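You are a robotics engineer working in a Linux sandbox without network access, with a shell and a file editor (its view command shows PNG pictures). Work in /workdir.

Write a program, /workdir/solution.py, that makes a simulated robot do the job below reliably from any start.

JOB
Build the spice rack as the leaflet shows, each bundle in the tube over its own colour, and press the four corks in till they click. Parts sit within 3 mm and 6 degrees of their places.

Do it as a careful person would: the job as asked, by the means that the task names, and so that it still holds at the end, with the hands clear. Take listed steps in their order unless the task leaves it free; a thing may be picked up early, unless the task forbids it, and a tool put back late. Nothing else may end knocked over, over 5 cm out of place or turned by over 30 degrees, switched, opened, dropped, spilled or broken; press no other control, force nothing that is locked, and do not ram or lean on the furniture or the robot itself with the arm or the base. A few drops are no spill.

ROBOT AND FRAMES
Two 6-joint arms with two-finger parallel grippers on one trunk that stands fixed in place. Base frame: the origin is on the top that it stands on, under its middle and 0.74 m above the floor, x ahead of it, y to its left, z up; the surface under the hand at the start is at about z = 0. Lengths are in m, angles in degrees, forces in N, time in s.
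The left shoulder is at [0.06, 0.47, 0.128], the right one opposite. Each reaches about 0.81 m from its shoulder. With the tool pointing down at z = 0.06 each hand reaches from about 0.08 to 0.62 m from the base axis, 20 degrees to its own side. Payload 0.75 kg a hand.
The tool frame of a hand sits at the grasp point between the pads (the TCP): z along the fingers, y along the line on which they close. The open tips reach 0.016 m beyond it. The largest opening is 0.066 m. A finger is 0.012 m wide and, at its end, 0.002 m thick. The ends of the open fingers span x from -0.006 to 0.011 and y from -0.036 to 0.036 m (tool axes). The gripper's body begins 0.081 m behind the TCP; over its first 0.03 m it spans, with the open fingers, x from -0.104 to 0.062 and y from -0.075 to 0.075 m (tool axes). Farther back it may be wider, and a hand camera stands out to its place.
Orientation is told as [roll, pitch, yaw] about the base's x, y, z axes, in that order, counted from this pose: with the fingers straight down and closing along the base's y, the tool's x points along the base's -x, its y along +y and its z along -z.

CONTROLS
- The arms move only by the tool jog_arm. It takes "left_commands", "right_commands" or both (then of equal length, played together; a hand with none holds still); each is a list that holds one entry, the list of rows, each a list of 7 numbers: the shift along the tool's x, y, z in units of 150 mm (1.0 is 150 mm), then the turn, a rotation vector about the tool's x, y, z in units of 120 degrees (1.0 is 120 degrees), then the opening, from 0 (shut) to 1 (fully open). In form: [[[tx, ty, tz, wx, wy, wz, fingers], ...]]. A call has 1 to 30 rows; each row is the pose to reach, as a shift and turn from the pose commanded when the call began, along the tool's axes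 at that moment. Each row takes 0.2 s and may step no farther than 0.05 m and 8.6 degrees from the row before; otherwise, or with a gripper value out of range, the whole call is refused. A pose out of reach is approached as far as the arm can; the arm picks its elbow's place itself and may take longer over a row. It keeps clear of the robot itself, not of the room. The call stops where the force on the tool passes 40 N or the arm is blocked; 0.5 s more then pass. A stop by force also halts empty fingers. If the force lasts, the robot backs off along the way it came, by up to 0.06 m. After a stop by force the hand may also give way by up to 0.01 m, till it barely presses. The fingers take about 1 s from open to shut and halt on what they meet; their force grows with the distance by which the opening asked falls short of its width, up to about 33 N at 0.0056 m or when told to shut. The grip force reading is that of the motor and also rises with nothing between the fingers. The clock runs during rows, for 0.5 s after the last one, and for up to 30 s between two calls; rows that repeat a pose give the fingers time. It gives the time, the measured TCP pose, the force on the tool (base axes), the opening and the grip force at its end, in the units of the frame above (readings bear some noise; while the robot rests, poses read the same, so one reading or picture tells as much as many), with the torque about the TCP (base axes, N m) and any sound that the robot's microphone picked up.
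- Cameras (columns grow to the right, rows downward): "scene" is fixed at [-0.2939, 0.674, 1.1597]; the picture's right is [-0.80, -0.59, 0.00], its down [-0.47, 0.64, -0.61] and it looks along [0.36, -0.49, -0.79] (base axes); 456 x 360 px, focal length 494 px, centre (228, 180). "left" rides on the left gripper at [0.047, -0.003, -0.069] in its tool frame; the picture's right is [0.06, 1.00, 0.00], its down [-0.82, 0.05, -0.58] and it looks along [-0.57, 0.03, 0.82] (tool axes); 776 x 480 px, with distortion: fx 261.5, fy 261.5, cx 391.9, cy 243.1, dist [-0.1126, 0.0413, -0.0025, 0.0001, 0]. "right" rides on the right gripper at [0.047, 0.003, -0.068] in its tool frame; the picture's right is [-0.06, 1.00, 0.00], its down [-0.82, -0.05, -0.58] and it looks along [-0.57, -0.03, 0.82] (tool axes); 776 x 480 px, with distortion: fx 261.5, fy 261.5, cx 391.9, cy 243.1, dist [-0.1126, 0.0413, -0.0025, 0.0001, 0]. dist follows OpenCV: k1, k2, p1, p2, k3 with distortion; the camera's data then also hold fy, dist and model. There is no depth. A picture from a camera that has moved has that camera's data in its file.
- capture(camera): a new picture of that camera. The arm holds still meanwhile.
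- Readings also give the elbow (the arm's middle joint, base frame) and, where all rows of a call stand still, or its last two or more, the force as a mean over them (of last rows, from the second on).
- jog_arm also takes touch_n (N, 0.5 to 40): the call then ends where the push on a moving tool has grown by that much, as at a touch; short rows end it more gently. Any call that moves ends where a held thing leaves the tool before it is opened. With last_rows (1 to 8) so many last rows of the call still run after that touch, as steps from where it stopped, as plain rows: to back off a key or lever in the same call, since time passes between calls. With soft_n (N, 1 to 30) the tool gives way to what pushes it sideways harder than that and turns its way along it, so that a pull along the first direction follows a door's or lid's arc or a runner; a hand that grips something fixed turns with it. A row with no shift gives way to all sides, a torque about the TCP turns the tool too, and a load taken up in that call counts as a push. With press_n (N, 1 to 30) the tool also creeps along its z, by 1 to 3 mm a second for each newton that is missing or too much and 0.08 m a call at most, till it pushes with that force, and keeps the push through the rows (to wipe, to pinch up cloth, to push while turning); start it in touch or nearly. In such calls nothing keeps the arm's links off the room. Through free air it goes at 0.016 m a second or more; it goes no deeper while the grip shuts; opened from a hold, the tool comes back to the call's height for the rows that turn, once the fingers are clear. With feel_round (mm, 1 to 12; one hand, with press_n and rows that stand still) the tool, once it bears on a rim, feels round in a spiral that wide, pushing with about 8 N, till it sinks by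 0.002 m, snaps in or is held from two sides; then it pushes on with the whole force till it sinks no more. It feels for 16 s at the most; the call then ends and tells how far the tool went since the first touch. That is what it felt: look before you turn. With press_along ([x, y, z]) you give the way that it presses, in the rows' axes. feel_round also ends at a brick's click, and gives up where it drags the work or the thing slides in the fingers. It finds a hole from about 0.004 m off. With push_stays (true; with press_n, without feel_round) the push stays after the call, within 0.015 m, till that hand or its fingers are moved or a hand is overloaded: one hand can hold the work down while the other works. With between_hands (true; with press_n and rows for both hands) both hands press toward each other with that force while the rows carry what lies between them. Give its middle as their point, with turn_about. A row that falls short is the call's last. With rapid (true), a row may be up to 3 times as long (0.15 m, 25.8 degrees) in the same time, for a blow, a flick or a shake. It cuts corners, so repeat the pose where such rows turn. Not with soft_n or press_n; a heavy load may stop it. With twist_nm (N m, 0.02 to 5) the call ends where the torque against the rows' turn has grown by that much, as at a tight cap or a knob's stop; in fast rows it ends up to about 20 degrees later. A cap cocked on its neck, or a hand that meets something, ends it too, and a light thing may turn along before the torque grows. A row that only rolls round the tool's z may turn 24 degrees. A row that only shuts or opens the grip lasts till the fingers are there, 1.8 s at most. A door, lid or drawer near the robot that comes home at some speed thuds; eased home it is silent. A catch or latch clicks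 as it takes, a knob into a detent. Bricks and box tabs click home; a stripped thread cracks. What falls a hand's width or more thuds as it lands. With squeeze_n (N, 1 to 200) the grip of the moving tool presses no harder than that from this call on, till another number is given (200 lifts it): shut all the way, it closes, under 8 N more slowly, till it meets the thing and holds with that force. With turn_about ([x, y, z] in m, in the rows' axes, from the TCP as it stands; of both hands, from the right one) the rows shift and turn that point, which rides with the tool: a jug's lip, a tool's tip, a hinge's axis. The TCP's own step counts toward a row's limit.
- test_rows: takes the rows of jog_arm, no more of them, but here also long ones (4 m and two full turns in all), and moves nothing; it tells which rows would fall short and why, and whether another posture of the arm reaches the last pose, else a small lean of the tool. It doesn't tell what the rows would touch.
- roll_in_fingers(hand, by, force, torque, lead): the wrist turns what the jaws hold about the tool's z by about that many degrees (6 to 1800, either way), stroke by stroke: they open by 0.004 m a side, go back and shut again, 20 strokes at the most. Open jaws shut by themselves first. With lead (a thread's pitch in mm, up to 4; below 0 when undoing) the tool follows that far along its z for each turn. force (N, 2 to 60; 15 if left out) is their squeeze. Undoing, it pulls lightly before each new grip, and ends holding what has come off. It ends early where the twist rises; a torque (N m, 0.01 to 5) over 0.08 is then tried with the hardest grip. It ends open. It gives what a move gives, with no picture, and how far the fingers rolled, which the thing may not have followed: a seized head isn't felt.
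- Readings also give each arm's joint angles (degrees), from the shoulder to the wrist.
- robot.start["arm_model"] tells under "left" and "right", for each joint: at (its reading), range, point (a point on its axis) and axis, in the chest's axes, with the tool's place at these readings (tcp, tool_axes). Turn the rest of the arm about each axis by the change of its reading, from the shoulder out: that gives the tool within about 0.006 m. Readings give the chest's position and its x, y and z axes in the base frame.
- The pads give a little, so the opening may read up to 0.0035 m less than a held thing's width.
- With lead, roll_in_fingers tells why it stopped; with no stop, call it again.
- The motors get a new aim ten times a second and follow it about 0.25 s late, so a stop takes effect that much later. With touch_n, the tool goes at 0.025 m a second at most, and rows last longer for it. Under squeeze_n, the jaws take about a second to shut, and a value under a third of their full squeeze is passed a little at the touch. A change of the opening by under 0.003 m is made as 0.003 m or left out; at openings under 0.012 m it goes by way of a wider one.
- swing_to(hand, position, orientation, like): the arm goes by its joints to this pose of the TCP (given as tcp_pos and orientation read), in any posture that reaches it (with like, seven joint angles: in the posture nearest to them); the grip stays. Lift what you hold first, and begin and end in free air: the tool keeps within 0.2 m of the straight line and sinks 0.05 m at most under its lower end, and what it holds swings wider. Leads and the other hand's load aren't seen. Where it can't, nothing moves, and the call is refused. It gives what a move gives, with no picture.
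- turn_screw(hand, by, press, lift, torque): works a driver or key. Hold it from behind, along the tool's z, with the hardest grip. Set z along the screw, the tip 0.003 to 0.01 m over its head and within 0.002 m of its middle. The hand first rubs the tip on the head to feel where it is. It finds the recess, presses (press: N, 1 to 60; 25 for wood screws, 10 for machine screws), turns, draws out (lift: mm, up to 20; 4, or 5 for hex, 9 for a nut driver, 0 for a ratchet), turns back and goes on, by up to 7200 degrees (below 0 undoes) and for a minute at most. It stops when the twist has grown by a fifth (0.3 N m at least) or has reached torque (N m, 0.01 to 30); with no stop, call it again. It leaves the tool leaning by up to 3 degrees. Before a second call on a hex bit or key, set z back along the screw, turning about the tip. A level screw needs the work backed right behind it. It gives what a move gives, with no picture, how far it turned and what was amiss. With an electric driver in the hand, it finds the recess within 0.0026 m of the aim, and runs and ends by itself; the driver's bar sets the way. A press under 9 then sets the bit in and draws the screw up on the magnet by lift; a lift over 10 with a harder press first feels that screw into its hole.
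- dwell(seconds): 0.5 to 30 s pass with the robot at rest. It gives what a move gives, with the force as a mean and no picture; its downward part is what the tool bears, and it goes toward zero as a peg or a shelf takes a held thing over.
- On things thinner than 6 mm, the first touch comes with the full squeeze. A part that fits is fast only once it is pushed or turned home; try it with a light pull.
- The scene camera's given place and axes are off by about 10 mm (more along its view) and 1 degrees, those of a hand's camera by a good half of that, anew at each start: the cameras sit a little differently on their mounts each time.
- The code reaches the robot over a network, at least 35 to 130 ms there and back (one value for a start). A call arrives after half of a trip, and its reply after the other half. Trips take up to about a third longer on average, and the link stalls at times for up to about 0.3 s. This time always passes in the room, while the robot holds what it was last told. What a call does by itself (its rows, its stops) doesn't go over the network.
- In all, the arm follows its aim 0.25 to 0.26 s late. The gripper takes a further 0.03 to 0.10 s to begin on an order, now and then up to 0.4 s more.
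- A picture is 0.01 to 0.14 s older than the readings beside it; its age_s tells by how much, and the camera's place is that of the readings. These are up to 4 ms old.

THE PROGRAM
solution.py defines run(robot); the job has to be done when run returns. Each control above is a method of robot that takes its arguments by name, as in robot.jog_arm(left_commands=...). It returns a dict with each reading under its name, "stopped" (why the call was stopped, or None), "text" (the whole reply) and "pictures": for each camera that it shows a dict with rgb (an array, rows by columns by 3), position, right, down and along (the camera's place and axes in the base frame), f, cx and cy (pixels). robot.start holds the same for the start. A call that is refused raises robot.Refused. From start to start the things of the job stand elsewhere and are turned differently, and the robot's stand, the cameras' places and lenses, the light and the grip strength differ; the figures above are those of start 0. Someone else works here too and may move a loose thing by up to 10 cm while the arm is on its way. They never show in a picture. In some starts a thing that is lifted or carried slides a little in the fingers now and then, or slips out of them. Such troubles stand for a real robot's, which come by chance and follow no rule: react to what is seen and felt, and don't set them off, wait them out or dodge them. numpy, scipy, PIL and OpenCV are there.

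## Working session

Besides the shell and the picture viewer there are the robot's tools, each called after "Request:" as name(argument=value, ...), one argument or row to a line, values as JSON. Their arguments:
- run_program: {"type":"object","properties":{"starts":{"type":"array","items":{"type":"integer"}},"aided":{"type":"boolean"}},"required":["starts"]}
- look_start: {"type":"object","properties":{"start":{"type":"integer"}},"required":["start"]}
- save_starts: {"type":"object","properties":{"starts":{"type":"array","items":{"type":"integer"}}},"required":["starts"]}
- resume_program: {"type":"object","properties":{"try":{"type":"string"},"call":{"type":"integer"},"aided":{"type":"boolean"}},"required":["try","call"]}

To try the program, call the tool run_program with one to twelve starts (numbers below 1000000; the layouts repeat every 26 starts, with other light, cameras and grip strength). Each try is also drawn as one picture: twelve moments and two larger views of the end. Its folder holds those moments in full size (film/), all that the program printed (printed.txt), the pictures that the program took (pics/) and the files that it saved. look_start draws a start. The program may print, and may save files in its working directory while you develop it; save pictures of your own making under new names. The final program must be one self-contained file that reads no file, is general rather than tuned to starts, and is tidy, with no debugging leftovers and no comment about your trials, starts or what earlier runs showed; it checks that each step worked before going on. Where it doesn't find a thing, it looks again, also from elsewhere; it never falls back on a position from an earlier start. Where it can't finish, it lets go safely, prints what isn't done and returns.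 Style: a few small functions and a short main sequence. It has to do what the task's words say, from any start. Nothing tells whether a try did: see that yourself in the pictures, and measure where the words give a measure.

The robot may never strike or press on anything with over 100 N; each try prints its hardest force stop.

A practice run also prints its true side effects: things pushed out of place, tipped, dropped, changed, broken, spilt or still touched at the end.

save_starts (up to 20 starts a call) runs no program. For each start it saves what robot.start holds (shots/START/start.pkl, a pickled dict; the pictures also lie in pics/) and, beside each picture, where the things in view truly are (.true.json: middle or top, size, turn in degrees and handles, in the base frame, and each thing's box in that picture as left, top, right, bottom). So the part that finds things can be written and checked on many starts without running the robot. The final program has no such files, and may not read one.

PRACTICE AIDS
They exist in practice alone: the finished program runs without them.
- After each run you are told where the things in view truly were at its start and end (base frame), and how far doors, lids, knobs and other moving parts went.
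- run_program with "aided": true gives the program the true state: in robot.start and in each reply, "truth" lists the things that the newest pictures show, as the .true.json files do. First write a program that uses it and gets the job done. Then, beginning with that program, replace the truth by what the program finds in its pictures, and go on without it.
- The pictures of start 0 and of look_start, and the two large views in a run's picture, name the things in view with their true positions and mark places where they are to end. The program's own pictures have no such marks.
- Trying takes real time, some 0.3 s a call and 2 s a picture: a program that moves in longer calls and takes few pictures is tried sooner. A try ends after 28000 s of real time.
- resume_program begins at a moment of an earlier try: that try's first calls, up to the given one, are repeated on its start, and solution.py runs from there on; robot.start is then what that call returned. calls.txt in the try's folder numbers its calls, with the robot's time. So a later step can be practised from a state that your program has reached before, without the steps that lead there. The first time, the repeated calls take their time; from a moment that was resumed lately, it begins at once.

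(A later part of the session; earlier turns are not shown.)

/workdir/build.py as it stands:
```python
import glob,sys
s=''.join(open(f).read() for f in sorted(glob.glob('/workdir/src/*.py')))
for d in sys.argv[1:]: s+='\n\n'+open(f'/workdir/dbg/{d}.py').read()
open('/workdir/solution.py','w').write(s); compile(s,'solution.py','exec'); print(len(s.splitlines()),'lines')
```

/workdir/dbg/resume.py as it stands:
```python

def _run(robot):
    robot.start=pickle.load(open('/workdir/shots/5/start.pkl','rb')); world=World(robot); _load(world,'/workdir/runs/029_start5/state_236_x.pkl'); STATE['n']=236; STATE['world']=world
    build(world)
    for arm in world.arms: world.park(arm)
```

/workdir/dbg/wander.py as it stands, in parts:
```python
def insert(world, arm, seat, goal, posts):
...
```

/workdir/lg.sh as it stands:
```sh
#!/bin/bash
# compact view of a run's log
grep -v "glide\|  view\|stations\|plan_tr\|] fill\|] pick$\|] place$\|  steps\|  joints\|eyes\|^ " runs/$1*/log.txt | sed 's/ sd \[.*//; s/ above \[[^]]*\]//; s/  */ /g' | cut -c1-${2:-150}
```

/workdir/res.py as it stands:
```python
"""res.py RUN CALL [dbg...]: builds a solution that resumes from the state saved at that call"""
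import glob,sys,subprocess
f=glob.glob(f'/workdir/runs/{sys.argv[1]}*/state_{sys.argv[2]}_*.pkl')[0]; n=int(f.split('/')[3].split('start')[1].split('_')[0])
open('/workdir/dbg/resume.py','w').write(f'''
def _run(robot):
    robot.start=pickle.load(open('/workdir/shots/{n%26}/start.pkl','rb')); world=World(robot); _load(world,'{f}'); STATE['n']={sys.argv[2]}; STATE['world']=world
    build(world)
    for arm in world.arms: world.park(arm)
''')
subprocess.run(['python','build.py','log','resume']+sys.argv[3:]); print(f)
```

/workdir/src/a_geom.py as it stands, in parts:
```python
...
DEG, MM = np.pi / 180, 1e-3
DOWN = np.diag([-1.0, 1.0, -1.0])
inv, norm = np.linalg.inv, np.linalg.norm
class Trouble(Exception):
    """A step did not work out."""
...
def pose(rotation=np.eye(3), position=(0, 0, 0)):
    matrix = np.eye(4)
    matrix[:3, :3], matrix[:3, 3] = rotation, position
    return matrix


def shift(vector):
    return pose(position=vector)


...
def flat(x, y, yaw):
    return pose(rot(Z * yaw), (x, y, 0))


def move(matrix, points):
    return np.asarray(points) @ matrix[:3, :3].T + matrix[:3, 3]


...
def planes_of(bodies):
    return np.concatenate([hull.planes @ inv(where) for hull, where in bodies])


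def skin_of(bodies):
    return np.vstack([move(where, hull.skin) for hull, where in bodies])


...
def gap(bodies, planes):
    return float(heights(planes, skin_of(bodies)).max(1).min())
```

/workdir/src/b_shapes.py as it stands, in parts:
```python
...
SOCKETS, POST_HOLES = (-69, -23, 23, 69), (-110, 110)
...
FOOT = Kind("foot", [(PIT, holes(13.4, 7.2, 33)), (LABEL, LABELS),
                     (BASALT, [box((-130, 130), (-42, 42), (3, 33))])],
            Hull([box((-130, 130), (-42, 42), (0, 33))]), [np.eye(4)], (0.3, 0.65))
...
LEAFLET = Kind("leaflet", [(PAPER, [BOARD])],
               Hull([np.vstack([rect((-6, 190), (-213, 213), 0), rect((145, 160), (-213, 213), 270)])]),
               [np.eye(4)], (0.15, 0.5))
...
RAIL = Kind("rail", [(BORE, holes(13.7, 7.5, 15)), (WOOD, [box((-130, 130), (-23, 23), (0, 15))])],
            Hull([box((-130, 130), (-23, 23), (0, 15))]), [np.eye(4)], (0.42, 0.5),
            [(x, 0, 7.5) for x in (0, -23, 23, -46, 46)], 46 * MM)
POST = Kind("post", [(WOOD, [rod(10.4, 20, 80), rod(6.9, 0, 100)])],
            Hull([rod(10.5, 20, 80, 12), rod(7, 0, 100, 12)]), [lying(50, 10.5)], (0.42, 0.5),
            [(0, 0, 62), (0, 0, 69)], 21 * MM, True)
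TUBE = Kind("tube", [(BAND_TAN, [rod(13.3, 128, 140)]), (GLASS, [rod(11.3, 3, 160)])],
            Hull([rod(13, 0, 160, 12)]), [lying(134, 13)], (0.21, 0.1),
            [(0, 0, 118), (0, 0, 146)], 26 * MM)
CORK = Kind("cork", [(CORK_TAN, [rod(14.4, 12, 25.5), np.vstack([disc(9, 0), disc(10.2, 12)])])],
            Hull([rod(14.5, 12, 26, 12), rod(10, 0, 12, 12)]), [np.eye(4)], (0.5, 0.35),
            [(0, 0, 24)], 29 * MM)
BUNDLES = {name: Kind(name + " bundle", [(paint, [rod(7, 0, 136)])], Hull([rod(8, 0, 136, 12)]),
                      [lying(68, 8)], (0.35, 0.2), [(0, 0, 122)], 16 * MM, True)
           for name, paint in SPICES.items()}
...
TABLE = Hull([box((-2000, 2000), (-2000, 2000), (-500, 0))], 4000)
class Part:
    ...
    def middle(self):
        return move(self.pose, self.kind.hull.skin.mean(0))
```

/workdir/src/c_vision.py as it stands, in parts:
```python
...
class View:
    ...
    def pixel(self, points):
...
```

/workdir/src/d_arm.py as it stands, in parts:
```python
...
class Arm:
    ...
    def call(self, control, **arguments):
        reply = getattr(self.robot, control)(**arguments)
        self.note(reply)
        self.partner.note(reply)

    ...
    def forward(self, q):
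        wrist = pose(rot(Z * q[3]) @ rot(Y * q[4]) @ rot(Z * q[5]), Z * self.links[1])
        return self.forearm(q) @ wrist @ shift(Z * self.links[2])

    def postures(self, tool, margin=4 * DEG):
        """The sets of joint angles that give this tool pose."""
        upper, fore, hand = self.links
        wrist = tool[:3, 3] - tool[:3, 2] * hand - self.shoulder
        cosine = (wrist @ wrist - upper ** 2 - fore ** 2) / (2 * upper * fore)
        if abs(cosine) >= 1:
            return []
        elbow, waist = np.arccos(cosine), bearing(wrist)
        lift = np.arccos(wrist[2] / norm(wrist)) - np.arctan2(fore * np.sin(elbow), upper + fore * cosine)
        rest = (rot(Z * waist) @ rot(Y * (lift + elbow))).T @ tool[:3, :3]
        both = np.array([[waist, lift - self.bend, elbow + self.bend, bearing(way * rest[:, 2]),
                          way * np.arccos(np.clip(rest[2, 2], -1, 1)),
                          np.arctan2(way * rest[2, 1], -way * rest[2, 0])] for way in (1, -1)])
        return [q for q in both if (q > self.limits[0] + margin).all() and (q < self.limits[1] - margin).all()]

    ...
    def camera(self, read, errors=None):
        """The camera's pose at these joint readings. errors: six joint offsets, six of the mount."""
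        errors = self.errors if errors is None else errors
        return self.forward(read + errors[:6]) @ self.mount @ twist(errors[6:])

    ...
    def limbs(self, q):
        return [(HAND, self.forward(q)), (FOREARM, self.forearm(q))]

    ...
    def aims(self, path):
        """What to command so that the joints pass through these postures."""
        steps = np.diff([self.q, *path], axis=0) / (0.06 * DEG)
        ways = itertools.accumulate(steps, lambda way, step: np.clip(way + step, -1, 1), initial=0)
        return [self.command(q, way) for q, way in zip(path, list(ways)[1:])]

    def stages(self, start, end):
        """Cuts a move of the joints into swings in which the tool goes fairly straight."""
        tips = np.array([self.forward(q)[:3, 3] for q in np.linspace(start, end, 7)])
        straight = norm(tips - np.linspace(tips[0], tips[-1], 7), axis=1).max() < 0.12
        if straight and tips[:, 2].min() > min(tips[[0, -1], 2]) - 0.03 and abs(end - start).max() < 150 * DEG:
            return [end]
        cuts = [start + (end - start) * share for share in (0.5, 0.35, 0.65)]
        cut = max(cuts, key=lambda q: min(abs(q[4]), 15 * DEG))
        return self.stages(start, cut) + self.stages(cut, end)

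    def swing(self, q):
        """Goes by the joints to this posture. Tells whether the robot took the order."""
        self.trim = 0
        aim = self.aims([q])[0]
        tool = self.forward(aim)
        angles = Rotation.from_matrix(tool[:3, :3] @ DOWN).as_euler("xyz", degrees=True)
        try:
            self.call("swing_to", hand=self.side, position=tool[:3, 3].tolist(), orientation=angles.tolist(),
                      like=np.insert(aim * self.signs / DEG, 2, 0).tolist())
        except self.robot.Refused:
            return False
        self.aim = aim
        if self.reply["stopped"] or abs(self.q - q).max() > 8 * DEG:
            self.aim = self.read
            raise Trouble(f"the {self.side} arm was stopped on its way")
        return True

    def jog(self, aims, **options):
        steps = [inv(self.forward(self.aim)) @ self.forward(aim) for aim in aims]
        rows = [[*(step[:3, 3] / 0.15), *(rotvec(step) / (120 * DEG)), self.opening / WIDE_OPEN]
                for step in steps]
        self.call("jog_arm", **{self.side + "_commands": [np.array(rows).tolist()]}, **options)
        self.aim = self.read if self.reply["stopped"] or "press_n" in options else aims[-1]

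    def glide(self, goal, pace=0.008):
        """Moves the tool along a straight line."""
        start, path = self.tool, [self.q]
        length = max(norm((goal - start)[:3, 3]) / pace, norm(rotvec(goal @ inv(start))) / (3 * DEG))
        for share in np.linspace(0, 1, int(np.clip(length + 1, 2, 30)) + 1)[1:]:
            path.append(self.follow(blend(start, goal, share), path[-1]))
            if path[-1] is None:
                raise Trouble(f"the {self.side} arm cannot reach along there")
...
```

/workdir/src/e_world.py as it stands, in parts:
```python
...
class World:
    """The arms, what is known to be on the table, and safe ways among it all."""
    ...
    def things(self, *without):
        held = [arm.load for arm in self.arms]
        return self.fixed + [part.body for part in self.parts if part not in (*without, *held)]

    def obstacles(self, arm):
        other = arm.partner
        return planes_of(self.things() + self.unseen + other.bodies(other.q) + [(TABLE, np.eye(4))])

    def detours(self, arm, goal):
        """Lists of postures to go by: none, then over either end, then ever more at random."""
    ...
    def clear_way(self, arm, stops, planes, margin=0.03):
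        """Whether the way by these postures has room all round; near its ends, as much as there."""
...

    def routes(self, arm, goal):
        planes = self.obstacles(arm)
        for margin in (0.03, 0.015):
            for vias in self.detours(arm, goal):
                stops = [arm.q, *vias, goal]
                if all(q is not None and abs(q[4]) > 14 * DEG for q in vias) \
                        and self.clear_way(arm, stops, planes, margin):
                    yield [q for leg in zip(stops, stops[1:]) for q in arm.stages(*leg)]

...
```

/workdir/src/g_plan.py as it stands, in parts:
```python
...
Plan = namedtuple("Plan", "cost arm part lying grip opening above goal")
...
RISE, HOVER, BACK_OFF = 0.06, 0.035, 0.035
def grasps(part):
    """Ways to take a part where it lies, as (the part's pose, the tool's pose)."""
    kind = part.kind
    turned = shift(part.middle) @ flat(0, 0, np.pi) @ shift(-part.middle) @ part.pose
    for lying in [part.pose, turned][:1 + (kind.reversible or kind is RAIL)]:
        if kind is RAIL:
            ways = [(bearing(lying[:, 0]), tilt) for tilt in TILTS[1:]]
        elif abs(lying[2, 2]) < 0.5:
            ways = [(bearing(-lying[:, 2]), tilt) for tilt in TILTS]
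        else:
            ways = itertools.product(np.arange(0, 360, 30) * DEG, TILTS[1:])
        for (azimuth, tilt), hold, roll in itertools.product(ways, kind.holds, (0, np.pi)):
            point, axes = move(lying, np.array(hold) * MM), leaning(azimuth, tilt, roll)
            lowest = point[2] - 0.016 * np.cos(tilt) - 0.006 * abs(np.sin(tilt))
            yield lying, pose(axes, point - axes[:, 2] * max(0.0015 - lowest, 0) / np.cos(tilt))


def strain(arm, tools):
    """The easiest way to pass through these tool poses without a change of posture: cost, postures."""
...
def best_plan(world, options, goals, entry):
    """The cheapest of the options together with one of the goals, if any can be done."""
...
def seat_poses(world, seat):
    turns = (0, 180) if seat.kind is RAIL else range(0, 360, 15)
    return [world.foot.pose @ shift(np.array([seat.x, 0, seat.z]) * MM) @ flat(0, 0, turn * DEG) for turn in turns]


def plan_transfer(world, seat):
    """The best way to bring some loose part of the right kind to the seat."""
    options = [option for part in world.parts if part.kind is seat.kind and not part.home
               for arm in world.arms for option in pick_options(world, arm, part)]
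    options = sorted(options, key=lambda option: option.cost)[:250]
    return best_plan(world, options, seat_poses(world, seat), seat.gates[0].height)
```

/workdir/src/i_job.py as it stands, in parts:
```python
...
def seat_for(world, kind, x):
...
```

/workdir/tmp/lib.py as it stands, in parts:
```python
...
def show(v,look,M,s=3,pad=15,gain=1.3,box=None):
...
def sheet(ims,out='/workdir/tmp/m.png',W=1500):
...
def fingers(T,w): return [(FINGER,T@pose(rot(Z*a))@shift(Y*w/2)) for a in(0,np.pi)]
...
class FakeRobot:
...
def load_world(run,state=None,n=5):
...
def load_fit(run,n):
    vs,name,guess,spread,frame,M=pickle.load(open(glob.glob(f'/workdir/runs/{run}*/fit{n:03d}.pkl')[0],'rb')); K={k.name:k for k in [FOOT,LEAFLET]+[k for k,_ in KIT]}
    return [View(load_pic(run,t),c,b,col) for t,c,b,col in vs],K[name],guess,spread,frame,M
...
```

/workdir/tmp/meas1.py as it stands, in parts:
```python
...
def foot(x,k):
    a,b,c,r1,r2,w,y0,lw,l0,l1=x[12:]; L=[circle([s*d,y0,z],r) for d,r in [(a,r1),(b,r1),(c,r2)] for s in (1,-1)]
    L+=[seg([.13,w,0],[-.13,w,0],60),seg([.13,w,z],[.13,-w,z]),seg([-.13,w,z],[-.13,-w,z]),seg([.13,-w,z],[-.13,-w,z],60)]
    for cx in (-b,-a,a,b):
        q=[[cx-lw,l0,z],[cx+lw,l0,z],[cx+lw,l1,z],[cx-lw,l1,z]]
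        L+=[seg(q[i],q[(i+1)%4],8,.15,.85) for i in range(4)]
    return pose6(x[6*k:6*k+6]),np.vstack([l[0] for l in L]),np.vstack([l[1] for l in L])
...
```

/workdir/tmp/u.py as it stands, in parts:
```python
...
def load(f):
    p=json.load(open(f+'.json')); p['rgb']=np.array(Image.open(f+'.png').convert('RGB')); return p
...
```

```bash
cd /workdir; python - <<'E'
import re
s=open('src/d_arm.py').read()
a=s.index('    def stages('); b=s.index('    def jog(')
s=s[:a]+'''    def swing(self, q):
        """Goes by the joints to this posture; by halves where that is far or the tool would stray."""
        tips = np.array([self.forward(between)[:3, 3] for between in np.linspace(self.q, q, 7)])
        straight = norm(tips - np.linspace(tips[0], tips[-1], 7), axis=1).max() < 0.12
        level, span = tips[:, 2].min() > min(tips[[0, -1], 2]) - 0.03, abs(q - self.q).max()
        if straight and level and span < 150 * DEG and self.order_swing(q):
            if self.reply["stopped"] or abs(self.q - q).max() > 8 * DEG:
                self.aim = self.read
                raise Trouble(f"the {self.side} arm was stopped on its way")
        elif span < 12 * DEG:
            raise Trouble(f"the {self.side} arm will not go there")
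        else:
            cuts = [self.q + (q - self.q) * share for share in (0.5, 0.35, 0.65)]
            self.swing(max(cuts, key=lambda cut: min(abs(cut[4]), 15 * DEG)))
            self.swing(q)

    def order_swing(self, q):
        """Tells whether the robot took the order."""
        self.trim = 0
        aim = self.aims([q])[0]
        tool = self.forward(aim)
        angles = Rotation.from_matrix(tool[:3, :3] @ DOWN).as_euler("xyz", degrees=True)
        try:
            self.call("swing_to", hand=self.side, position=tool[:3, 3].tolist(), orientation=angles.tolist(),
                      like=np.insert(aim * self.signs / DEG, 2, 0).tolist())
        except self.robot.Refused:
            return False
        self.aim = aim
        return True

'''+s[b:]
open('src/d_arm.py','w').write(s)
s=open('src/e_world.py').read()
a=s.index('    def routes('); b=s.index('    def postures(')
s=s[:a]+'''    def route(self, arm, goal):
        planes = self.obstacles(arm)
        for margin in (0.03, 0.015):
            for vias in self.detours(arm, goal):
                if all(q is not None and abs(q[4]) > 14 * DEG for q in vias) \\
                        and self.clear_way(arm, [arm.q, *vias, goal], planes, margin):
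                    return [*vias, goal]
        raise Trouble(f"the {arm.side} arm finds no free way")

    def travel(self, arm, goal):
        for q in self.route(arm, goal):
            arm.swing(q)

'''+s[b:]
open('src/e_world.py','w').write(s)
s=open('src/g_plan.py').read()
s=s.replace('''            lowest = point[2] - 0.016 * np.cos(tilt) - 0.006 * abs(np.sin(tilt))
            yield lying, pose(axes, point - axes[:, 2] * max(0.0015 - lowest, 0) / np.cos(tilt))''','''            lowest = point[2] - 0.008 * np.cos(tilt) - 0.006 * abs(np.sin(tilt))
            yield lying, pose(axes, point - axes[:, 2] * (0.008 + max(0.0015 - lowest, 0) / np.cos(tilt)))''')
open('src/g_plan.py','w').write(s)
s=open('src/b_shapes.py').read()
s=s.replace("[(0, 0, 24)], 29 * MM)","[(0, 0, 21)], 29 * MM)")
open('src/b_shapes.py','w').write(s)
E
cat >> tmp/lib.py <<'E'
def truth_world(n):
    import json
    T={}
    for f in glob.glob(f'/workdir/shots/{n}/pics/*.true.json'):
        for t in json.load(open(f))['things']: T[(t['name'],tuple(t['centre']))]=t
    w=World(FakeRobot(pickle.load(open(f'/workdir/shots/{n}/start.pkl','rb')))); w.unseen=[]
    K={'basalt foot':FOOT,'rack post':POST,'rack rail':RAIL,'spice tube':TUBE,'tube cork':CORK,**{k.name:k for k in BUNDLES.values()}}
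    for (name,c),t in sorted(T.items()):
        k=K[name]; yaw=t['yaw']*DEG-(np.pi/2 if t['tilt']==90 else 0)
        p=Part(k,flat(0,0,yaw)@k.rests[0],k is FOOT); p.pose=shift(np.r_[np.array(c[:2])-p.middle[:2],0])@p.pose
        w.parts.append(p)
        if k is FOOT: w.foot=p
    t=max([p for p in w.parts if p.kind is TUBE],key=lambda p:p.middle[0])
    w.parts.append(Part(LEAFLET,flat(t.middle[0]+.073,t.middle[1]+.25,0),True))
    return w
E
cd tmp; cat > seq.py <<'E'
from lib import *
for n in map(int,sys.argv[1:]):
    w=truth_world(n); t0=time.time(); out=[]
    far=sorted(SOCKETS,key=lambda x:-norm(move(w.foot.pose,X*x*MM)-w.arms[1].shoulder))
    for kind,x in [*((POST,x) for x in POST_HOLES),(RAIL,0),*((TUBE,x) for x in far),*((list(BUNDLES.values())[SOCKETS.index(x)],x) for x in far),*((CORK,x) for x in far)]:
        seat=seat_for(w,kind,x); p=plan_transfer(w,seat)
        if p: part=p.part; goal=p.goal; tl=goal@p.grip; out.append(f"{p.arm.side[0]}{p.cost:.1f}/{-tl[2,2]*10:.0f}")
        else: part=next(q for q in w.parts if q.kind is kind and not q.home); goal=seat_poses(w,seat)[0]; out.append('NONE')
        part.pose,part.home=goal,True; w.built[kind,x]=part
        if kind in BUNDLES.values(): part.pose=shift(-Z*.047)@goal
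    print(n,*out[:3],'|',*out[3:7],'|',*out[7:11],'|',*out[11:],f'{time.time()-t0:.0f}s',flush=True)
E
export OMP_NUM_THREADS=1 OPENBLAS_NUM_THREADS=1; (timeout 560 python seq.py $(seq 0 12) > o1.txt 2>&1 &) ; timeout 560 python seq.py $(seq 13 25) > o2.txt 2>&1; sleep 5; cat o1.txt o2.txt
```

```text
0 r1.6/3 l1.4/3 l1.3/10 | r5.4/3 r2.1/3 r3.9/3 r3.3/-3 | r11.3/0 r4.0/5 r6.8/7 r2.6/5 | l2.2/10 l2.4/10 r2.3/7 r2.3/9 13s
1 r1.5/5 l1.2/3 l1.2/10 | r3.1/3 r3.6/3 r7.0/5 NONE | r2.6/5 r10.0/0 r8.8/0 r2.6/5 | l2.2/10 r2.3/10 l2.3/9 r2.3/10 13s
2 l1.5/3 r1.6/5 l1.9/9 | r2.7/3 r3.1/5 r1.4/0 NONE | r2.8/5 NONE r2.8/5 r3.0/5 | l2.3/9 r2.2/9 l2.3/9 r2.3/10 14s
3 l1.1/3 r3.1/3 l1.0/10 | r5.4/3 r1.6/5 NONE NONE | r2.6/5 r9.0/0 r3.3/5 r2.8/5 | l2.3/10 r2.3/9 r2.3/10 r2.2/10 11s
4 r1.5/5 l1.4/3 r6.7/9 | r1.5/5 r2.3/0 r1.5/0 r3.4/3 | r2.9/5 r4.9/5 r3.8/5 r4.4/3 | r2.2/9 r2.2/10 l2.3/9 r2.2/10 18s
5 l1.1/3 r1.7/3 l1.3/10 | r5.4/0 r5.7/3 NONE NONE | r2.6/5 NONE NONE r3.8/5 | r2.3/9 r2.2/10 r2.4/9 NONE 12s
6 l1.6/5 r1.1/3 l1.7/9 | r1.4/0 r1.9/0 r7.1/3 r14.4/-3 | r2.7/5 r5.3/7 r3.8/5 r4.4/3 | r2.2/10 r2.2/9 l2.3/9 l2.5/9 16s
7 l1.2/3 r1.6/5 l1.8/10 | r1.5/0 r2.3/0 r1.5/0 NONE | r4.0/3 r2.8/5 r2.8/5 r2.6/5 | l2.2/10 r2.2/9 l2.3/9 r2.4/10 15s
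8 l1.3/3 r1.5/3 r1.2/10 | r2.7/0 r1.4/0 r1.8/0 r3.7/3 | r2.5/5 r5.5/7 r3.7/5 r3.9/3 | l2.2/9 r2.3/9 l2.6/9 r2.7/7 9s
9 l1.6/5 r1.7/5 l2.8/9 | r5.6/3 r6.2/3 r3.6/5 r5.0/3 | r3.5/5 NONE NONE r2.6/5 | l2.4/9 r2.3/9 r2.4/9 l2.5/9 11s
10 l1.4/3 r1.0/3 l4.6/9 | r1.7/0 r1.7/3 r3.8/-3 r7.2/3 | r2.5/5 r12.3/0 r5.3/7 r2.7/5 | l2.2/9 r2.3/10 r2.3/9 l5.4/7 12s
11 l1.4/3 r1.6/3 l1.0/10 | r2.0/3 NONE r15.5/0 NONE | r2.6/5 r10.3/0 NONE r4.1/3 | l2.3/9 r2.3/9 r2.2/10 l2.5/9 11s
12 l1.2/3 r1.6/3 l1.5/9 | r1.6/0 r3.2/-3 r3.7/3 NONE | r3.2/5 NONE r8.9/0 r3.9/3 | l2.1/10 l2.3/10 r2.3/9 r2.3/10 15s
13 r1.4/5 l1.4/3 l1.0/10 | r4.3/3 r5.1/0 NONE NONE | r3.5/5 r11.9/0 NONE r2.6/5 | l2.1/10 r2.3/9 r2.2/10 l4.5/9 11s
14 l1.1/3 r1.5/3 l2.5/9 | r5.8/0 r1.7/3 r4.0/3 NONE | r10.3/0 r4.8/3 r2.8/5 r4.3/3 | l2.1/10 l2.1/10 r2.3/7 r2.4/9 13s
15 l1.5/3 r1.2/3 l2.5/9 | r1.5/0 r4.1/3 r4.6/0 r1.3/0 | r2.8/5 r3.9/3 r3.9/5 r4.1/3 | l2.3/9 r2.2/10 r2.3/10 l2.3/9 15s
16 l1.1/3 r1.5/5 l1.5/9 | r5.5/0 r2.4/3 r1.6/5 r3.6/3 | r2.6/5 r4.9/3 r2.8/5 r2.6/5 | l2.2/10 r2.3/9 r2.3/9 r2.2/10 10s
17 l1.2/3 r1.6/3 l1.0/10 | r1.6/0 r4.7/0 r1.5/0 NONE | r3.6/5 r2.8/5 r4.0/3 r2.6/5 | l2.3/10 l2.3/9 r2.3/9 r2.3/9 13s
18 l1.1/3 r1.4/3 l1.0/10 | r1.7/0 r2.4/0 r2.6/0 r5.1/3 | r4.0/3 r2.8/5 r3.3/5 r2.6/5 | r2.2/10 l2.3/10 l2.4/9 r2.5/9 13s
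19 l1.2/3 r1.4/5 l1.0/10 | r2.2/0 r3.1/0 NONE r12.7/0 | r2.6/5 NONE r4.0/5 r3.9/3 | l2.2/10 r2.3/9 r2.4/9 l2.4/9 13s
20 r1.5/3 l1.1/3 l1.5/9 | r1.7/0 r2.4/0 r1.9/0 r2.8/3 | r3.6/5 r3.7/5 r3.0/5 r2.6/5 | l2.2/10 l2.3/10 r2.3/9 r2.4/9 13s
21 l1.5/5 r1.8/5 l1.0/10 | r3.1/3 r4.5/5 r1.6/5 NONE | r3.4/5 r2.7/5 r2.8/5 r3.2/5 | l2.1/10 r2.4/7 r2.5/7 r4.7/7 6s
22 l1.7/3 r2.2/5 l1.2/10 | r2.6/-3 r4.4/3 r4.8/0 r1.3/0 | r2.6/5 r4.9/7 r3.3/5 r3.9/3 | l2.2/10 l2.2/10 r2.3/10 r2.5/9 22s
23 l1.2/3 r1.7/3 l1.0/10 | r2.5/5 r2.9/0 r1.7/0 r7.1/3 | r2.6/5 r2.8/5 r2.8/5 r2.6/5 | l2.1/10 l2.3/10 r2.3/9 r2.4/9 14s
24 l1.4/3 r1.2/3 l1.0/10 | l3.4/-3 r4.7/0 r1.6/0 NONE | r2.9/5 NONE r4.9/7 r2.8/5 | l2.4/9 l2.4/10 r2.3/9 r2.2/10 13s
25 l1.1/3 r1.5/3 l1.7/9 | r2.9/3 r3.6/3 r4.7/0 NONE | r3.1/5 r7.9/0 r8.0/0 r3.9/3 | l2.1/10 r2.3/9 r2.4/9 l5.7/10 12s
```

```bash
cd /workdir/tmp; cat > a.py <<'E'
from lib import *
w=load_world('029',222); arm=w.arms[1]
for part in [p for p in w.parts if p.kind is TUBE][:1]+[p for p in w.parts if p.kind.name.startswith(('van','lem'))]:
    print(part.kind.name,part.middle*1000)
    planes=planes_of(w.things(part))
    for lying,tool in grasps(part):
        g=inv(lying)@tool
        if part.kind is TUBE and g[2,3]<.135: continue
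        ps=[(q/DEG).round() for q in arm.postures(tool,-1)]
        c,path=strain(arm,[shift(Z*RISE)@tool,tool])
        s=''
        if path:
            s='fing %.1f limbs %.1f'%(gap(arm.fingers(tool,part.kind.width+.008),planes)*1000,gap(arm.limbs(path[1]),np.concatenate([planes,planes_of([(TABLE,np.eye(4))])]))*1000)
        print(' dir',lying[0,2].round(),'tilt',(np.arcsin(-g[2,2])/DEG).round(),'camup',g[2,0]>0,'%.1f'%c,s,ps[0] if ps else None)
E
python a.py
```

```text
tube [ 217.5  -241.73   12.75]
 dir 1.0 tilt -20.0 camup True 0.2 fing 0.4 limbs 10.0 [  56.    2.  135.  -29.   35. -101.]
 dir 1.0 tilt -20.0 camup False 0.2 fing 0.4 limbs 9.9 [ 56.   2. 135. -29.  35.  79.]
 dir 1.0 tilt 0.0 camup True 0.0 fing 2.2 limbs 10.0 [  46.    7.  125.    0.   49. -135.]
 dir 1.0 tilt 0.0 camup False 0.0 fing 2.2 limbs 10.1 [ 46.   7. 125.   0.  49.  45.]
 dir 1.0 tilt 15.0 camup True 0.1 fing 0.7 limbs 9.9 [  40.   14.  116.   11.   62. -147.]
 dir 1.0 tilt 15.0 camup False 0.1 fing 0.7 limbs 9.9 [ 40.  14. 116.  11.  62.  33.]
 dir 1.0 tilt 30.0 camup True 0.1 fing 0.2 limbs 10.1 [  35.   22.  107.   17.   77. -153.]
 dir 1.0 tilt 30.0 camup False 0.1 fing 0.2 limbs 10.2 [ 35.  22. 107.  17.  77.  27.]
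 dir 1.0 tilt 45.0 camup True 0.1 fing -6.5 limbs 5.9 [  32.   31.   99.   22.   90. -157.]
 dir 1.0 tilt 45.0 camup False 0.1 fing -6.5 limbs -1.8 [32. 31. 99. 22. 90. 23.]
vanilla bundle [ 198.9  -326.21    7.87]
 dir 1.0 tilt -20.0 camup True 0.3 fing 13.7 limbs 30.3 [ 50. -12. 152. -31.  34. -97.]
 dir 1.0 tilt -20.0 camup False 0.3 fing 13.7 limbs 33.5 [ 50. -12. 152. -31.  34.  83.]
 dir 1.0 tilt -0.0 camup True 0.0 fing 17.7 limbs 45.5 [  35.   -6.  142.    0.   44. -137.]
 dir 1.0 tilt -0.0 camup False 0.0 fing 17.7 limbs 57.4 [ 35.  -6. 142.   0.  44.  43.]
 dir 1.0 tilt 15.0 camup True 0.1 fing 20.4 limbs 44.6 [  28.    2.  134.   10.   57. -151.]
 dir 1.0 tilt 15.0 camup False 0.1 fing 20.4 limbs 51.3 [ 28.   2. 134.  10.  57.  29.]
 dir 1.0 tilt 30.0 camup True 0.1 fing 18.3 limbs 23.4 [  22.   11.  126.   15.   70. -159.]
 dir 1.0 tilt 30.0 camup False 0.1 fing 18.3 limbs 22.9 [ 22.  11. 126.  15.  70.  21.]
 dir 1.0 tilt 45.0 camup True 0.1 fing 7.4 limbs -0.2 [  19.   21.  118.   19.   83. -163.]
 dir 1.0 tilt 45.0 camup False 0.1 fing 7.4 limbs -0.3 [ 19.  21. 118.  19.  83.  17.]
 dir -1.0 tilt -20.0 camup True 0.1 fing 4.6 limbs 28.2 [ 42.  -8. 148.  19.  55.  37.]
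 dir -1.0 tilt -20.0 camup False 0.1 fing 4.6 limbs 30.2 [  42.   -8.  148.   19.   55. -143.]
 dir -1.0 tilt -0.0 camup True 0.0 fing 2.9 limbs 30.5 [ 61. -18. 154.   0.  44.  68.]
 dir -1.0 tilt -0.0 camup False 0.0 fing 2.9 limbs 30.0 [  61.  -18.  154.    0.   44. -112.]
 dir -1.0 tilt 15.0 camup True 0.1 fing 2.5 limbs 22.7 [ 79. -19. 156. -22.  44. 102.]
 dir -1.0 tilt 15.0 camup False 0.1 fing 2.5 limbs 21.2 [ 79. -19. 156. -22.  44. -78.]
 dir -1.0 tilt 30.0 camup True 0.3 fing 2.8 limbs 7.6 [ 97. -13. 157. -38.  51. 133.]
 dir -1.0 tilt 30.0 camup False 0.3 fing 2.8 limbs 4.6 [ 97. -13. 157. -38.  51. -47.]
 dir -1.0 tilt 45.0 camup True 0.3 fing 2.6 limbs -12.0 [110.  -1. 156. -46.  60. 154.]
 dir -1.0 tilt 45.0 camup False 0.3 fing 2.6 limbs -11.7 [110.  -1. 156. -46.  60. -26.]
lemongrass bundle [ 389.66 -236.3     7.57]
 dir 1.0 tilt -20.0 camup True 0.1 fing 6.3 limbs 34.8 [  37.   19.  109.  -21.   38. -126.]
 dir 1.0 tilt -20.0 camup False 0.1 fing 6.3 limbs 27.6 [ 37.  19. 109. -21.  38.  54.]
 dir 1.0 tilt -0.0 camup True 0.0 fing 7.1 limbs 4.9 [  31.   27.   93.    0.   60. -147.]
 dir 1.0 tilt -0.0 camup False 0.0 fing 7.1 limbs -23.6 [31. 27. 93.  0. 60. 33.]
 dir 1.0 tilt 15.0 camup True 0.1 fing 3.1 limbs -18.3 [  28.   35.   80.    8.   78. -153.]
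 dir 1.0 tilt 15.0 camup False 0.1 fing 3.1 limbs -26.2 [28. 35. 80.  8. 78. 27.]
 dir 1.0 tilt 30.0 camup True 0.1 fing -13.9 limbs -18.4 [  25.   46.   64.   13.   97. -154.]
 dir 1.0 tilt 30.0 camup False 0.1 fing -13.9 limbs -26.3 [25. 46. 64. 13. 97. 26.]
 dir 1.0 tilt 45.0 camup True inf  [  23.   59.   45.   20.  117. -153.]
 dir 1.0 tilt 45.0 camup False inf  [ 23.  59.  45.  20. 117.  27.]
 dir -1.0 tilt -20.0 camup True 0.1 fing 7.1 limbs 10.9 [ 34.  23. 102.  12.  72.  30.]
 dir -1.0 tilt -20.0 camup False 0.1 fing 7.1 limbs 5.3 [  34.   23.  102.   12.   72. -150.]
 dir -1.0 tilt -0.0 camup True 0.0 fing 6.8 limbs 1.9 [ 41.  14. 115.   0.  51.  43.]
 dir -1.0 tilt -0.0 camup False 0.0 fing 6.8 limbs 1.5 [  41.   14.  115.    0.   51. -137.]
 dir -1.0 tilt 15.0 camup True 0.1 fing 5.6 limbs 0.5 [ 47.   9. 124. -18.  39.  63.]
 dir -1.0 tilt 15.0 camup False 0.1 fing 5.6 limbs 1.1 [  47.    9.  124.  -18.   39. -117.]
 dir -1.0 tilt 30.0 camup True 0.5 fing 0.3 limbs 1.0 [ 55.   7. 132. -49.  34.  97.]
 dir -1.0 tilt 30.0 camup False 0.5 fing 0.3 limbs 0.7 [ 55.   7. 132. -49.  34. -83.]
 dir -1.0 tilt 45.0 camup True 0.5 fing -7.5 limbs -5.7 [ 63.  10. 137. -79.  41. 132.]
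 dir -1.0 tilt 45.0 camup False 0.5 fing -7.5 limbs -11.3 [ 63.  10. 137. -79.  41. -48.]
```

```bash
cd /workdir/tmp; cat > seq2.py <<'E'
from lib import *
for n in map(int,sys.argv[1:]):
    w=truth_world(n); t0=time.time(); out=[]; arm=w.arms[1]
    far=sorted(SOCKETS,key=lambda x:-norm(move(w.foot.pose,X*x*MM)-w.arms[1].shoulder))
    for kind,x in [*((POST,x) for x in POST_HOLES),(RAIL,0),*((TUBE,x) for x in far),*((list(BUNDLES.values())[SOCKETS.index(x)],x) for x in far)]:
        seat=seat_for(w,kind,x); part=next(q for q in w.parts if q.kind is kind and not q.home); goal=seat_poses(w,seat)[0]
        if kind not in(POST,RAIL):
            gs=[inv(l)@t for l,t in grasps(part)]; s=''
            for tilt in (0,15,30,45):
                opts=[Plan(0,arm,part,None,g,0,None,None) for g in gs if abs(np.arcsin(-g[2,2])/DEG-tilt)<1 and g[2,0]>0]
                p=best_plan(w,opts,seat_poses(w,seat),seat.gates[0].height); s+='%d'%min(p.cost,9) if p else '-'
            out.append(s)
        part.pose,part.home=goal,True; w.built[kind,x]=part
        if kind in BUNDLES.values(): part.pose=shift(-Z*.047)@goal
    print('%2d'%n,*out[:4],'|',*out[4:],f'{time.time()-t0:.0f}s',flush=True)
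E
export OMP_NUM_THREADS=1 OPENBLAS_NUM_THREADS=1; (timeout 560 python seq2.py $(seq 0 12) > o1.txt 2>&1 &) ; timeout 560 python seq2.py $(seq 13 25) > o2.txt 2>&1; sleep 5; cat o1.txt o2.txt
```

```text
 0 -02- 1002 0000 0000 | 9--- 832- 6313 6211 1s
 1 -000 -000 -000 0000 | 8311 8311 6211 6211 2s
 2 0000 0000 0000 0000 | 6211 6210 6211 6211 1s
 3 -000 -000 0000 0000 | 8312 8311 7311 6211 1s
 4 0000 0000 0000 0000 | 6210 6211 6211 6211 2s
 5 -000 -000 0000 0000 | 7311 7311 6211 6211 2s
 6 0000 0010 0100 0000 | 6211 6211 6211 6211 2s
 7 0000 0000 0000 0000 | 6212 6211 6211 6211 1s
 8 0000 0000 0000 0000 | 6210 6211 6211 6211 1s
 9 -000 -000 -000 0000 | --1- --11 9-11 6211 1s
10 0000 0000 0000 0000 | 6311 6211 6211 6211 2s
11 2000 -000 0000 0000 | 6211 7211 6211 6211 1s
12 0000 0000 0000 0000 | 632- 6211 6211 6211 1s
13 0000 0000 2000 0000 | 6314 6211 7211 6211 1s
14 -11- 1002 0000 0000 | 9--- 732- 6212 6211 1s
15 0000 0000 0000 0000 | 6211 6211 6211 6211 2s
16 -000 1000 0000 0000 | 8-1- 8311 6211 6211 1s
17 0000 0000 0000 0000 | 621- 6211 6211 6211 1s
18 0000 1000 1000 0000 | 6211 6311 6311 6311 2s
19 -000 -000 0000 0000 | 7314 7311 6211 6211 1s
20 0001 0000 0000 0000 | 632- 6212 6211 6211 1s
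21 0000 0000 1200 0110 | 621- 6214 6311 6311 1s
22 0000 1000 1000 0000 | 6311 6311 6311 6211 2s
23 0000 0110 0110 0120 | 621- 6212 6211 6211 1s
24 0001 0000 0000 0000 | 731- 6212 6211 6211 1s
25 1000 0000 0000 0000 | 831- 6311 6211 6211 1s
```

```bash
cd /workdir; ./lg.sh 029 | tail -n 16; ls runs/029_start5/pics | tail -5; ls runs/030_start5/pics | tail -3
```

```text
[214|117] fit#9 foot 0.99 d [-0.3 0. -0.2] [-0. -0.1 0. ]
[214|117] fit#10 rail 0.85 d [-1.5 -0.1 0.5] [ 0.6 0.9 -0.6]
[222|127] fit#11 foot 1.00 d [-0.2 -0.2 0. ] [ 0. -0.1 -0. ]
[222|127] fit#12 foot 0.97 d [0.8 0.6 1. ] [-0.2 0.2 -0. ]
[222|127] fit#13 rail 0.86 d [-0.3 -0.7 1.5] [-0. 1.2 -0.4]
[222|128] plan tube -69 right cost 9.1 open 32 from [ 219.4 -280.8 12.8] toolz [8.6 5.1 0. ] toolx [ 0. 0. -10.] grip [ -4.7 -0. 146. ]
[226|132] fit#14 tube 0.52 d [0.1 1.5 0.1] [ 0. 0. -2.]
[233|144] REFUSED swing_to it found no way there; nothing moved
[234|146] REFUSED swing_to it found no way there; nothing moved
[235|148] REFUSED swing_to it found no way there; nothing moved
[235|149] REFUSED swing_to it found no way there; nothing moved
[236|151] REFUSED swing_to it found no way there; nothing moved
[236|151] place TROUBLE the right arm finds no free way
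[236|151] Traceback (most recent call last):
<run_path>.Trouble: the right arm finds no free way

257_right.png
261_right.json
261_right.png
266_right.json
266_right.pngls: cannot access 'runs/030_start5/pics': No such file or directory
```

```bash
cd /workdir; cat > dbg/stop.py <<'E'
_fill2=fill
def fill(*a,**k):
    _fill2(*a,**k); STATE['done']=STATE.get('done',0)+1
    if STATE['done']>=NSTOP: raise SystemExit
E
echo "NSTOP=1" > dbg/n1.py; echo "NSTOP=2" > dbg/n2.py; echo "NSTOP=4" > dbg/n4.py; python res.py 029 222 stop n1
```

```text
1335 lines
/workdir/runs/029_start5/state_222_placed.pkl
```

Request:
resume_program(
  try="029_start5",
  call=222,
  aided=true,
)

```text
start 5: the program ran to its end; ended at 413 s after 52 calls; force stops 0; side effects: none; picture: runs/032_start5/film.png
truly, at the start (base frame, m): basalt foot middle [0.298, -0.024, 0.017], turned -90.0 degrees; rack post middle [0.222, 0.263, 0.011], turned 19.0 degrees; rack post middle [0.231, -0.408, 0.011], turned -127.0 degrees; rack rail middle [0.328, 0.302, 0.008], turned 78.0 degrees; spice tube middle [0.215, -0.28, 0.013], turned 90.0 degrees; spice tube middle [0.215, -0.24, 0.013], turned 90.0 degrees; spice tube middle [0.2, -0.191, 0.013], turned 92.0 degrees; spice tube middle [0.395, -0.28, 0.013], turned 90.0 degrees; vanilla bundle middle [0.194, -0.326, 0.008], turned 82.0 degrees; cinnamon bundle middle [0.378, -0.2, 0.008], turned 91.0 degrees; lemongrass bundle middle [0.385, -0.236, 0.008], turned 88.0 degrees; vetiver bundle middle [0.384, -0.334, 0.008], turned 85.0 degrees; tube cork middle [0.32, -0.427, 0.013], turned 164.0 degrees; tube cork middle [0.49, -0.339, 0.013], turned 28.0 degrees; tube cork middle [0.404, 0.051, 0.013], turned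 105.0 degrees; tube cork middle [0.213, 0.012, 0.013], turned -54.0 degrees
truly, at the end (base frame, m): basalt foot middle [0.298, -0.024, 0.017], turned -90.0 degrees; rack post middle [0.297, 0.087, 0.063], turned 24.0 degrees; rack post middle [0.299, -0.133, 0.063], turned 0.0 degrees; rack rail middle [0.298, -0.024, 0.101], turned -90.0 degrees; spice tube middle [0.215, -0.28, 0.013], turned 90.0 degrees; spice tube middle [0.215, -0.24, 0.013], turned 90.0 degrees; spice tube middle [0.2, -0.191, 0.013], turned 92.0 degrees; spice tube middle [0.298, 0.046, 0.093], turned 121.0 degrees; vanilla bundle middle [0.194, -0.326, 0.008], turned 82.0 degrees; cinnamon bundle middle [0.378, -0.2, 0.008], turned 91.0 degrees; lemongrass bundle middle [0.385, -0.236, 0.008], turned 88.0 degrees; vetiver bundle middle [0.384, -0.334, 0.008], turned 85.0 degrees; tube cork middle [0.32, -0.427, 0.013], turned 164.0 degrees; tube cork middle [0.49, -0.339, 0.013], turned 28.0 degrees; tube cork middle [0.404, 0.051, 0.013], turned 105.0 degrees; tube cork middle [0.213, 0.012, 0.013], turned -54.0 degrees
```

```bash
cd /workdir; ./lg.sh 032; cat tmp/fits.py
```

```text
[222|53] plan tube -69 right cost 6.0 open 42 from [ 399.3 -278.8 13. ] toolz [ 8.3 4.9 -2.6] toolx [2.2 1.3 9.7] grip [ -7.7 0. 120.1]
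[227|59] fit#1 tube 0.39 d [-0.4 0.9 -0.1] [ 0. 0. -0.1]
[234|70] REFUSED swing_to it found no way there; nothing moved
[234|70] REFUSED swing_to it found no way there; nothing moved
[235|71] REFUSED swing_to it found no way there; nothing moved
[246|88] fit#2 foot 1.00 d [-0. 0. 0.6] [0.1 0. 0.1]
[246|88] fit#3 foot 0.90 d [-0.1 -0.2 0.3] [ 0.1 -0. 0.1]
[246|88] fit#4 tube 0.39 d [-1.3 -0.1 2.9] [-1.5 -0.1 0.1]
[246|89] fit#5 tube 0.39 d [-1.3 -0.1 2.9] [-3. 2.4 0.1]
[246|89] fit#6 tube 0.39 d [-1.3 -0.1 2.9] [ 0.1 -2.7 0.2]
[246|89] fit#7 tube 0.29 d [-0.4 0.5 2.4] [-3.9 4.1 0.2]
[246|89] fit#8 tube 0.34 d [-2.2 0.1 2.9] [ 1.9 -2.8 0.2]
[246|89] fit#9 tube 0.29 d [-0.4 0.5 2.4] [-5.9 7.5 0.1]
[246|89] fit#10 tube 0.34 d [-2.2 0.1 2.9] [ 3.9 -6.3 0.2]
[246|89] fit#11 tube 0.28 d [-0.4 0.4 2.5] [-8.5 11.7 0. ]
[246|89] fit#12 tube 0.21 d [-2.9 -0.5 4.4] [ 2.9 -5.5 0.3]
[246|89] fit#13 rail 0.71 d [-1. -0.4 1.2] [-0.1 -1.5 -0.1]
[248|99] PECK tube 95 True [-0.4 -1.1 -6.1]
[253|109] LOWER True [-0. 0.4 32.6]
[258|119] fit#14 foot 0.94 d [-0.9 -0.6 0.1] [ 0.1 -0.2 0.1]
[258|119] fit#15 foot 0.77 d [-0.5 -0.1 0.5] [ 0.1 -0.2 0.1]
[258|119] fit#16 tube 0.29 d [ 0.5 0.1 -0.9] [ 0.3 -0.2 0. ]
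[258|119] fit#17 tube 0.28 d [ 0.4 0.1 -0.9] [-1.2 2. 0.1]
[258|119] fit#18 tube 0.30 d [-0.4 -0. -0.6] [ 1.6 -2.1 -0.1]
[258|119] fit#19 tube 0.26 d [ 0.3 0.1 -1. ] [-2.7 4.3 0.1]
[258|119] fit#20 tube 0.32 d [-1.4 -0.4 0.1] [ 2.7 -2.4 -0.1]
[258|119] fit#21 tube 0.25 d [ 0.2 0.1 -1. ] [-4.7 7.5 0.2]
[258|119] fit#22 tube 0.30 d [-1.2 -0.4 0.1] [ 4.7 -5.5 -0.2]
[258|119] fit#23 tube 0.25 d [ 0.3 0.2 -1. ] [-7.2 11.7 0.3]
[258|119] fit#24 tube 0.28 d [-0.4 -0.2 0.4] [ 6.8 -7.8 -0.4]
[258|119] fit#25 foot 0.83 d [-0. -0. 0.] [ 0. -0.1 0. ]
[260|133] PECK tube 20 True [-0.7 -0.4 -5.5]
[262|138] LOWER True [0.6 0.7 1.1]
[265|142] fit#26 foot 0.77 d [-0.5 0.1 0.5] [ 0. -0.2 0.1]
[265|142] fit#27 foot 0.93 d [-1. -0.9 0.1] [ 0.1 -0.2 0. ]
[265|142] fit#28 tube 0.32 d [ 1.7 -0.4 -0.8] [-1.6 0.2 -0.1]
[265|142] fit#29 tube 0.28 d [ 2.8 -0.2 -1.5] [-2.4 -0.2 -0.2]
[265|142] fit#30 tube 0.32 d [ 1.2 -0.5 -0.4] [-0.3 -1. -0.1]
[265|142] fit#31 tube 0.29 d [ 2.8 -0.2 -1.5] [-3.8 2.2 -0.3]
[265|142] fit#32 tube 0.32 d [ 1.1 -0.5 -0.2] [ 1. -2.7 -0. ]
[265|142] fit#33 tube 0.28 d [ 2.9 -0.2 -1.5] [-5.8 5.4 -0.3]
[265|142] fit#34 tube 0.31 d [ 0.6 -0.7 0. ] [ 2.9 -4.9 -0.1]
[265|142] fit#35 tube 0.28 d [ 3.3 -0. -1.4] [-8.2 8.7 -0.6]
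[265|142] fit#36 tube 0.33 d [ 0.4 -0.8 0.1] [ 5.5 -8.9 -0.1]
[271|148] fit#37 foot 0.93 d [-0.8 -0.8 -0.1] [ 0.1 -0.2 0.1]
[271|148] fit#38 foot 0.75 d [-0.6 0. 0.7] [ 0.1 -0.2 0.1]
[271|148] fit#39 tube 0.29 d [ 0.1 -0.7 0.3] [-1.4 -0.8 0. ]
import sys,cv2,glob
from lib import sheet,pic_path
run=sys.argv[1]; ims=[]
for a in sys.argv[2:]:
    if a[0]=='W': continue
    if '_' in a: im=cv2.imread(pic_path(run,a))[::-1,::-1,::-1].copy()
    else: im=cv2.imread(glob.glob(f'/workdir/runs/{run}*/fit{int(a):03d}.jpg')[0])[...,::-1].copy()
    if im.shape[1]>1500: im=cv2.resize(im,None,fx=1500/im.shape[1],fy=1500/im.shape[1],interpolation=cv2.INTER_AREA)
    cv2.putText(im,a,(3,14),0,.5,(255,255,0)); ims.append(im)
sheet(ims,W=1560)
```

```bash
cd /workdir/tmp; cat > a.py <<'E'
from lib import *
ims=[]
for n in (4,16):
    vs,k,g,sp,fr,M=load_fit('032',n)
    for v in vs:
        uv=v.pixel(skin_of([(k.hull,M)])); x0,y0=np.maximum(uv.min(0)-12,0).astype(int); x1,y1=(uv.max(0)+12).astype(int)
        im=cv2.resize(np.clip(v.rgb[y0:y1,x0:x1]*1.4,0,255).astype(np.uint8),None,fx=3,fy=3,interpolation=cv2.INTER_CUBIC)
        a=show(v,k.look,M,3,box=(x0,y0,x1,y1),gain=1.4)
        ims+=[im[::-1,::-1],a[::-1,::-1]] if v.camera[2,1]>0 else [im,a]
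sheet(ims,W=1560)
E
python a.py
```

```text
(no output)
```

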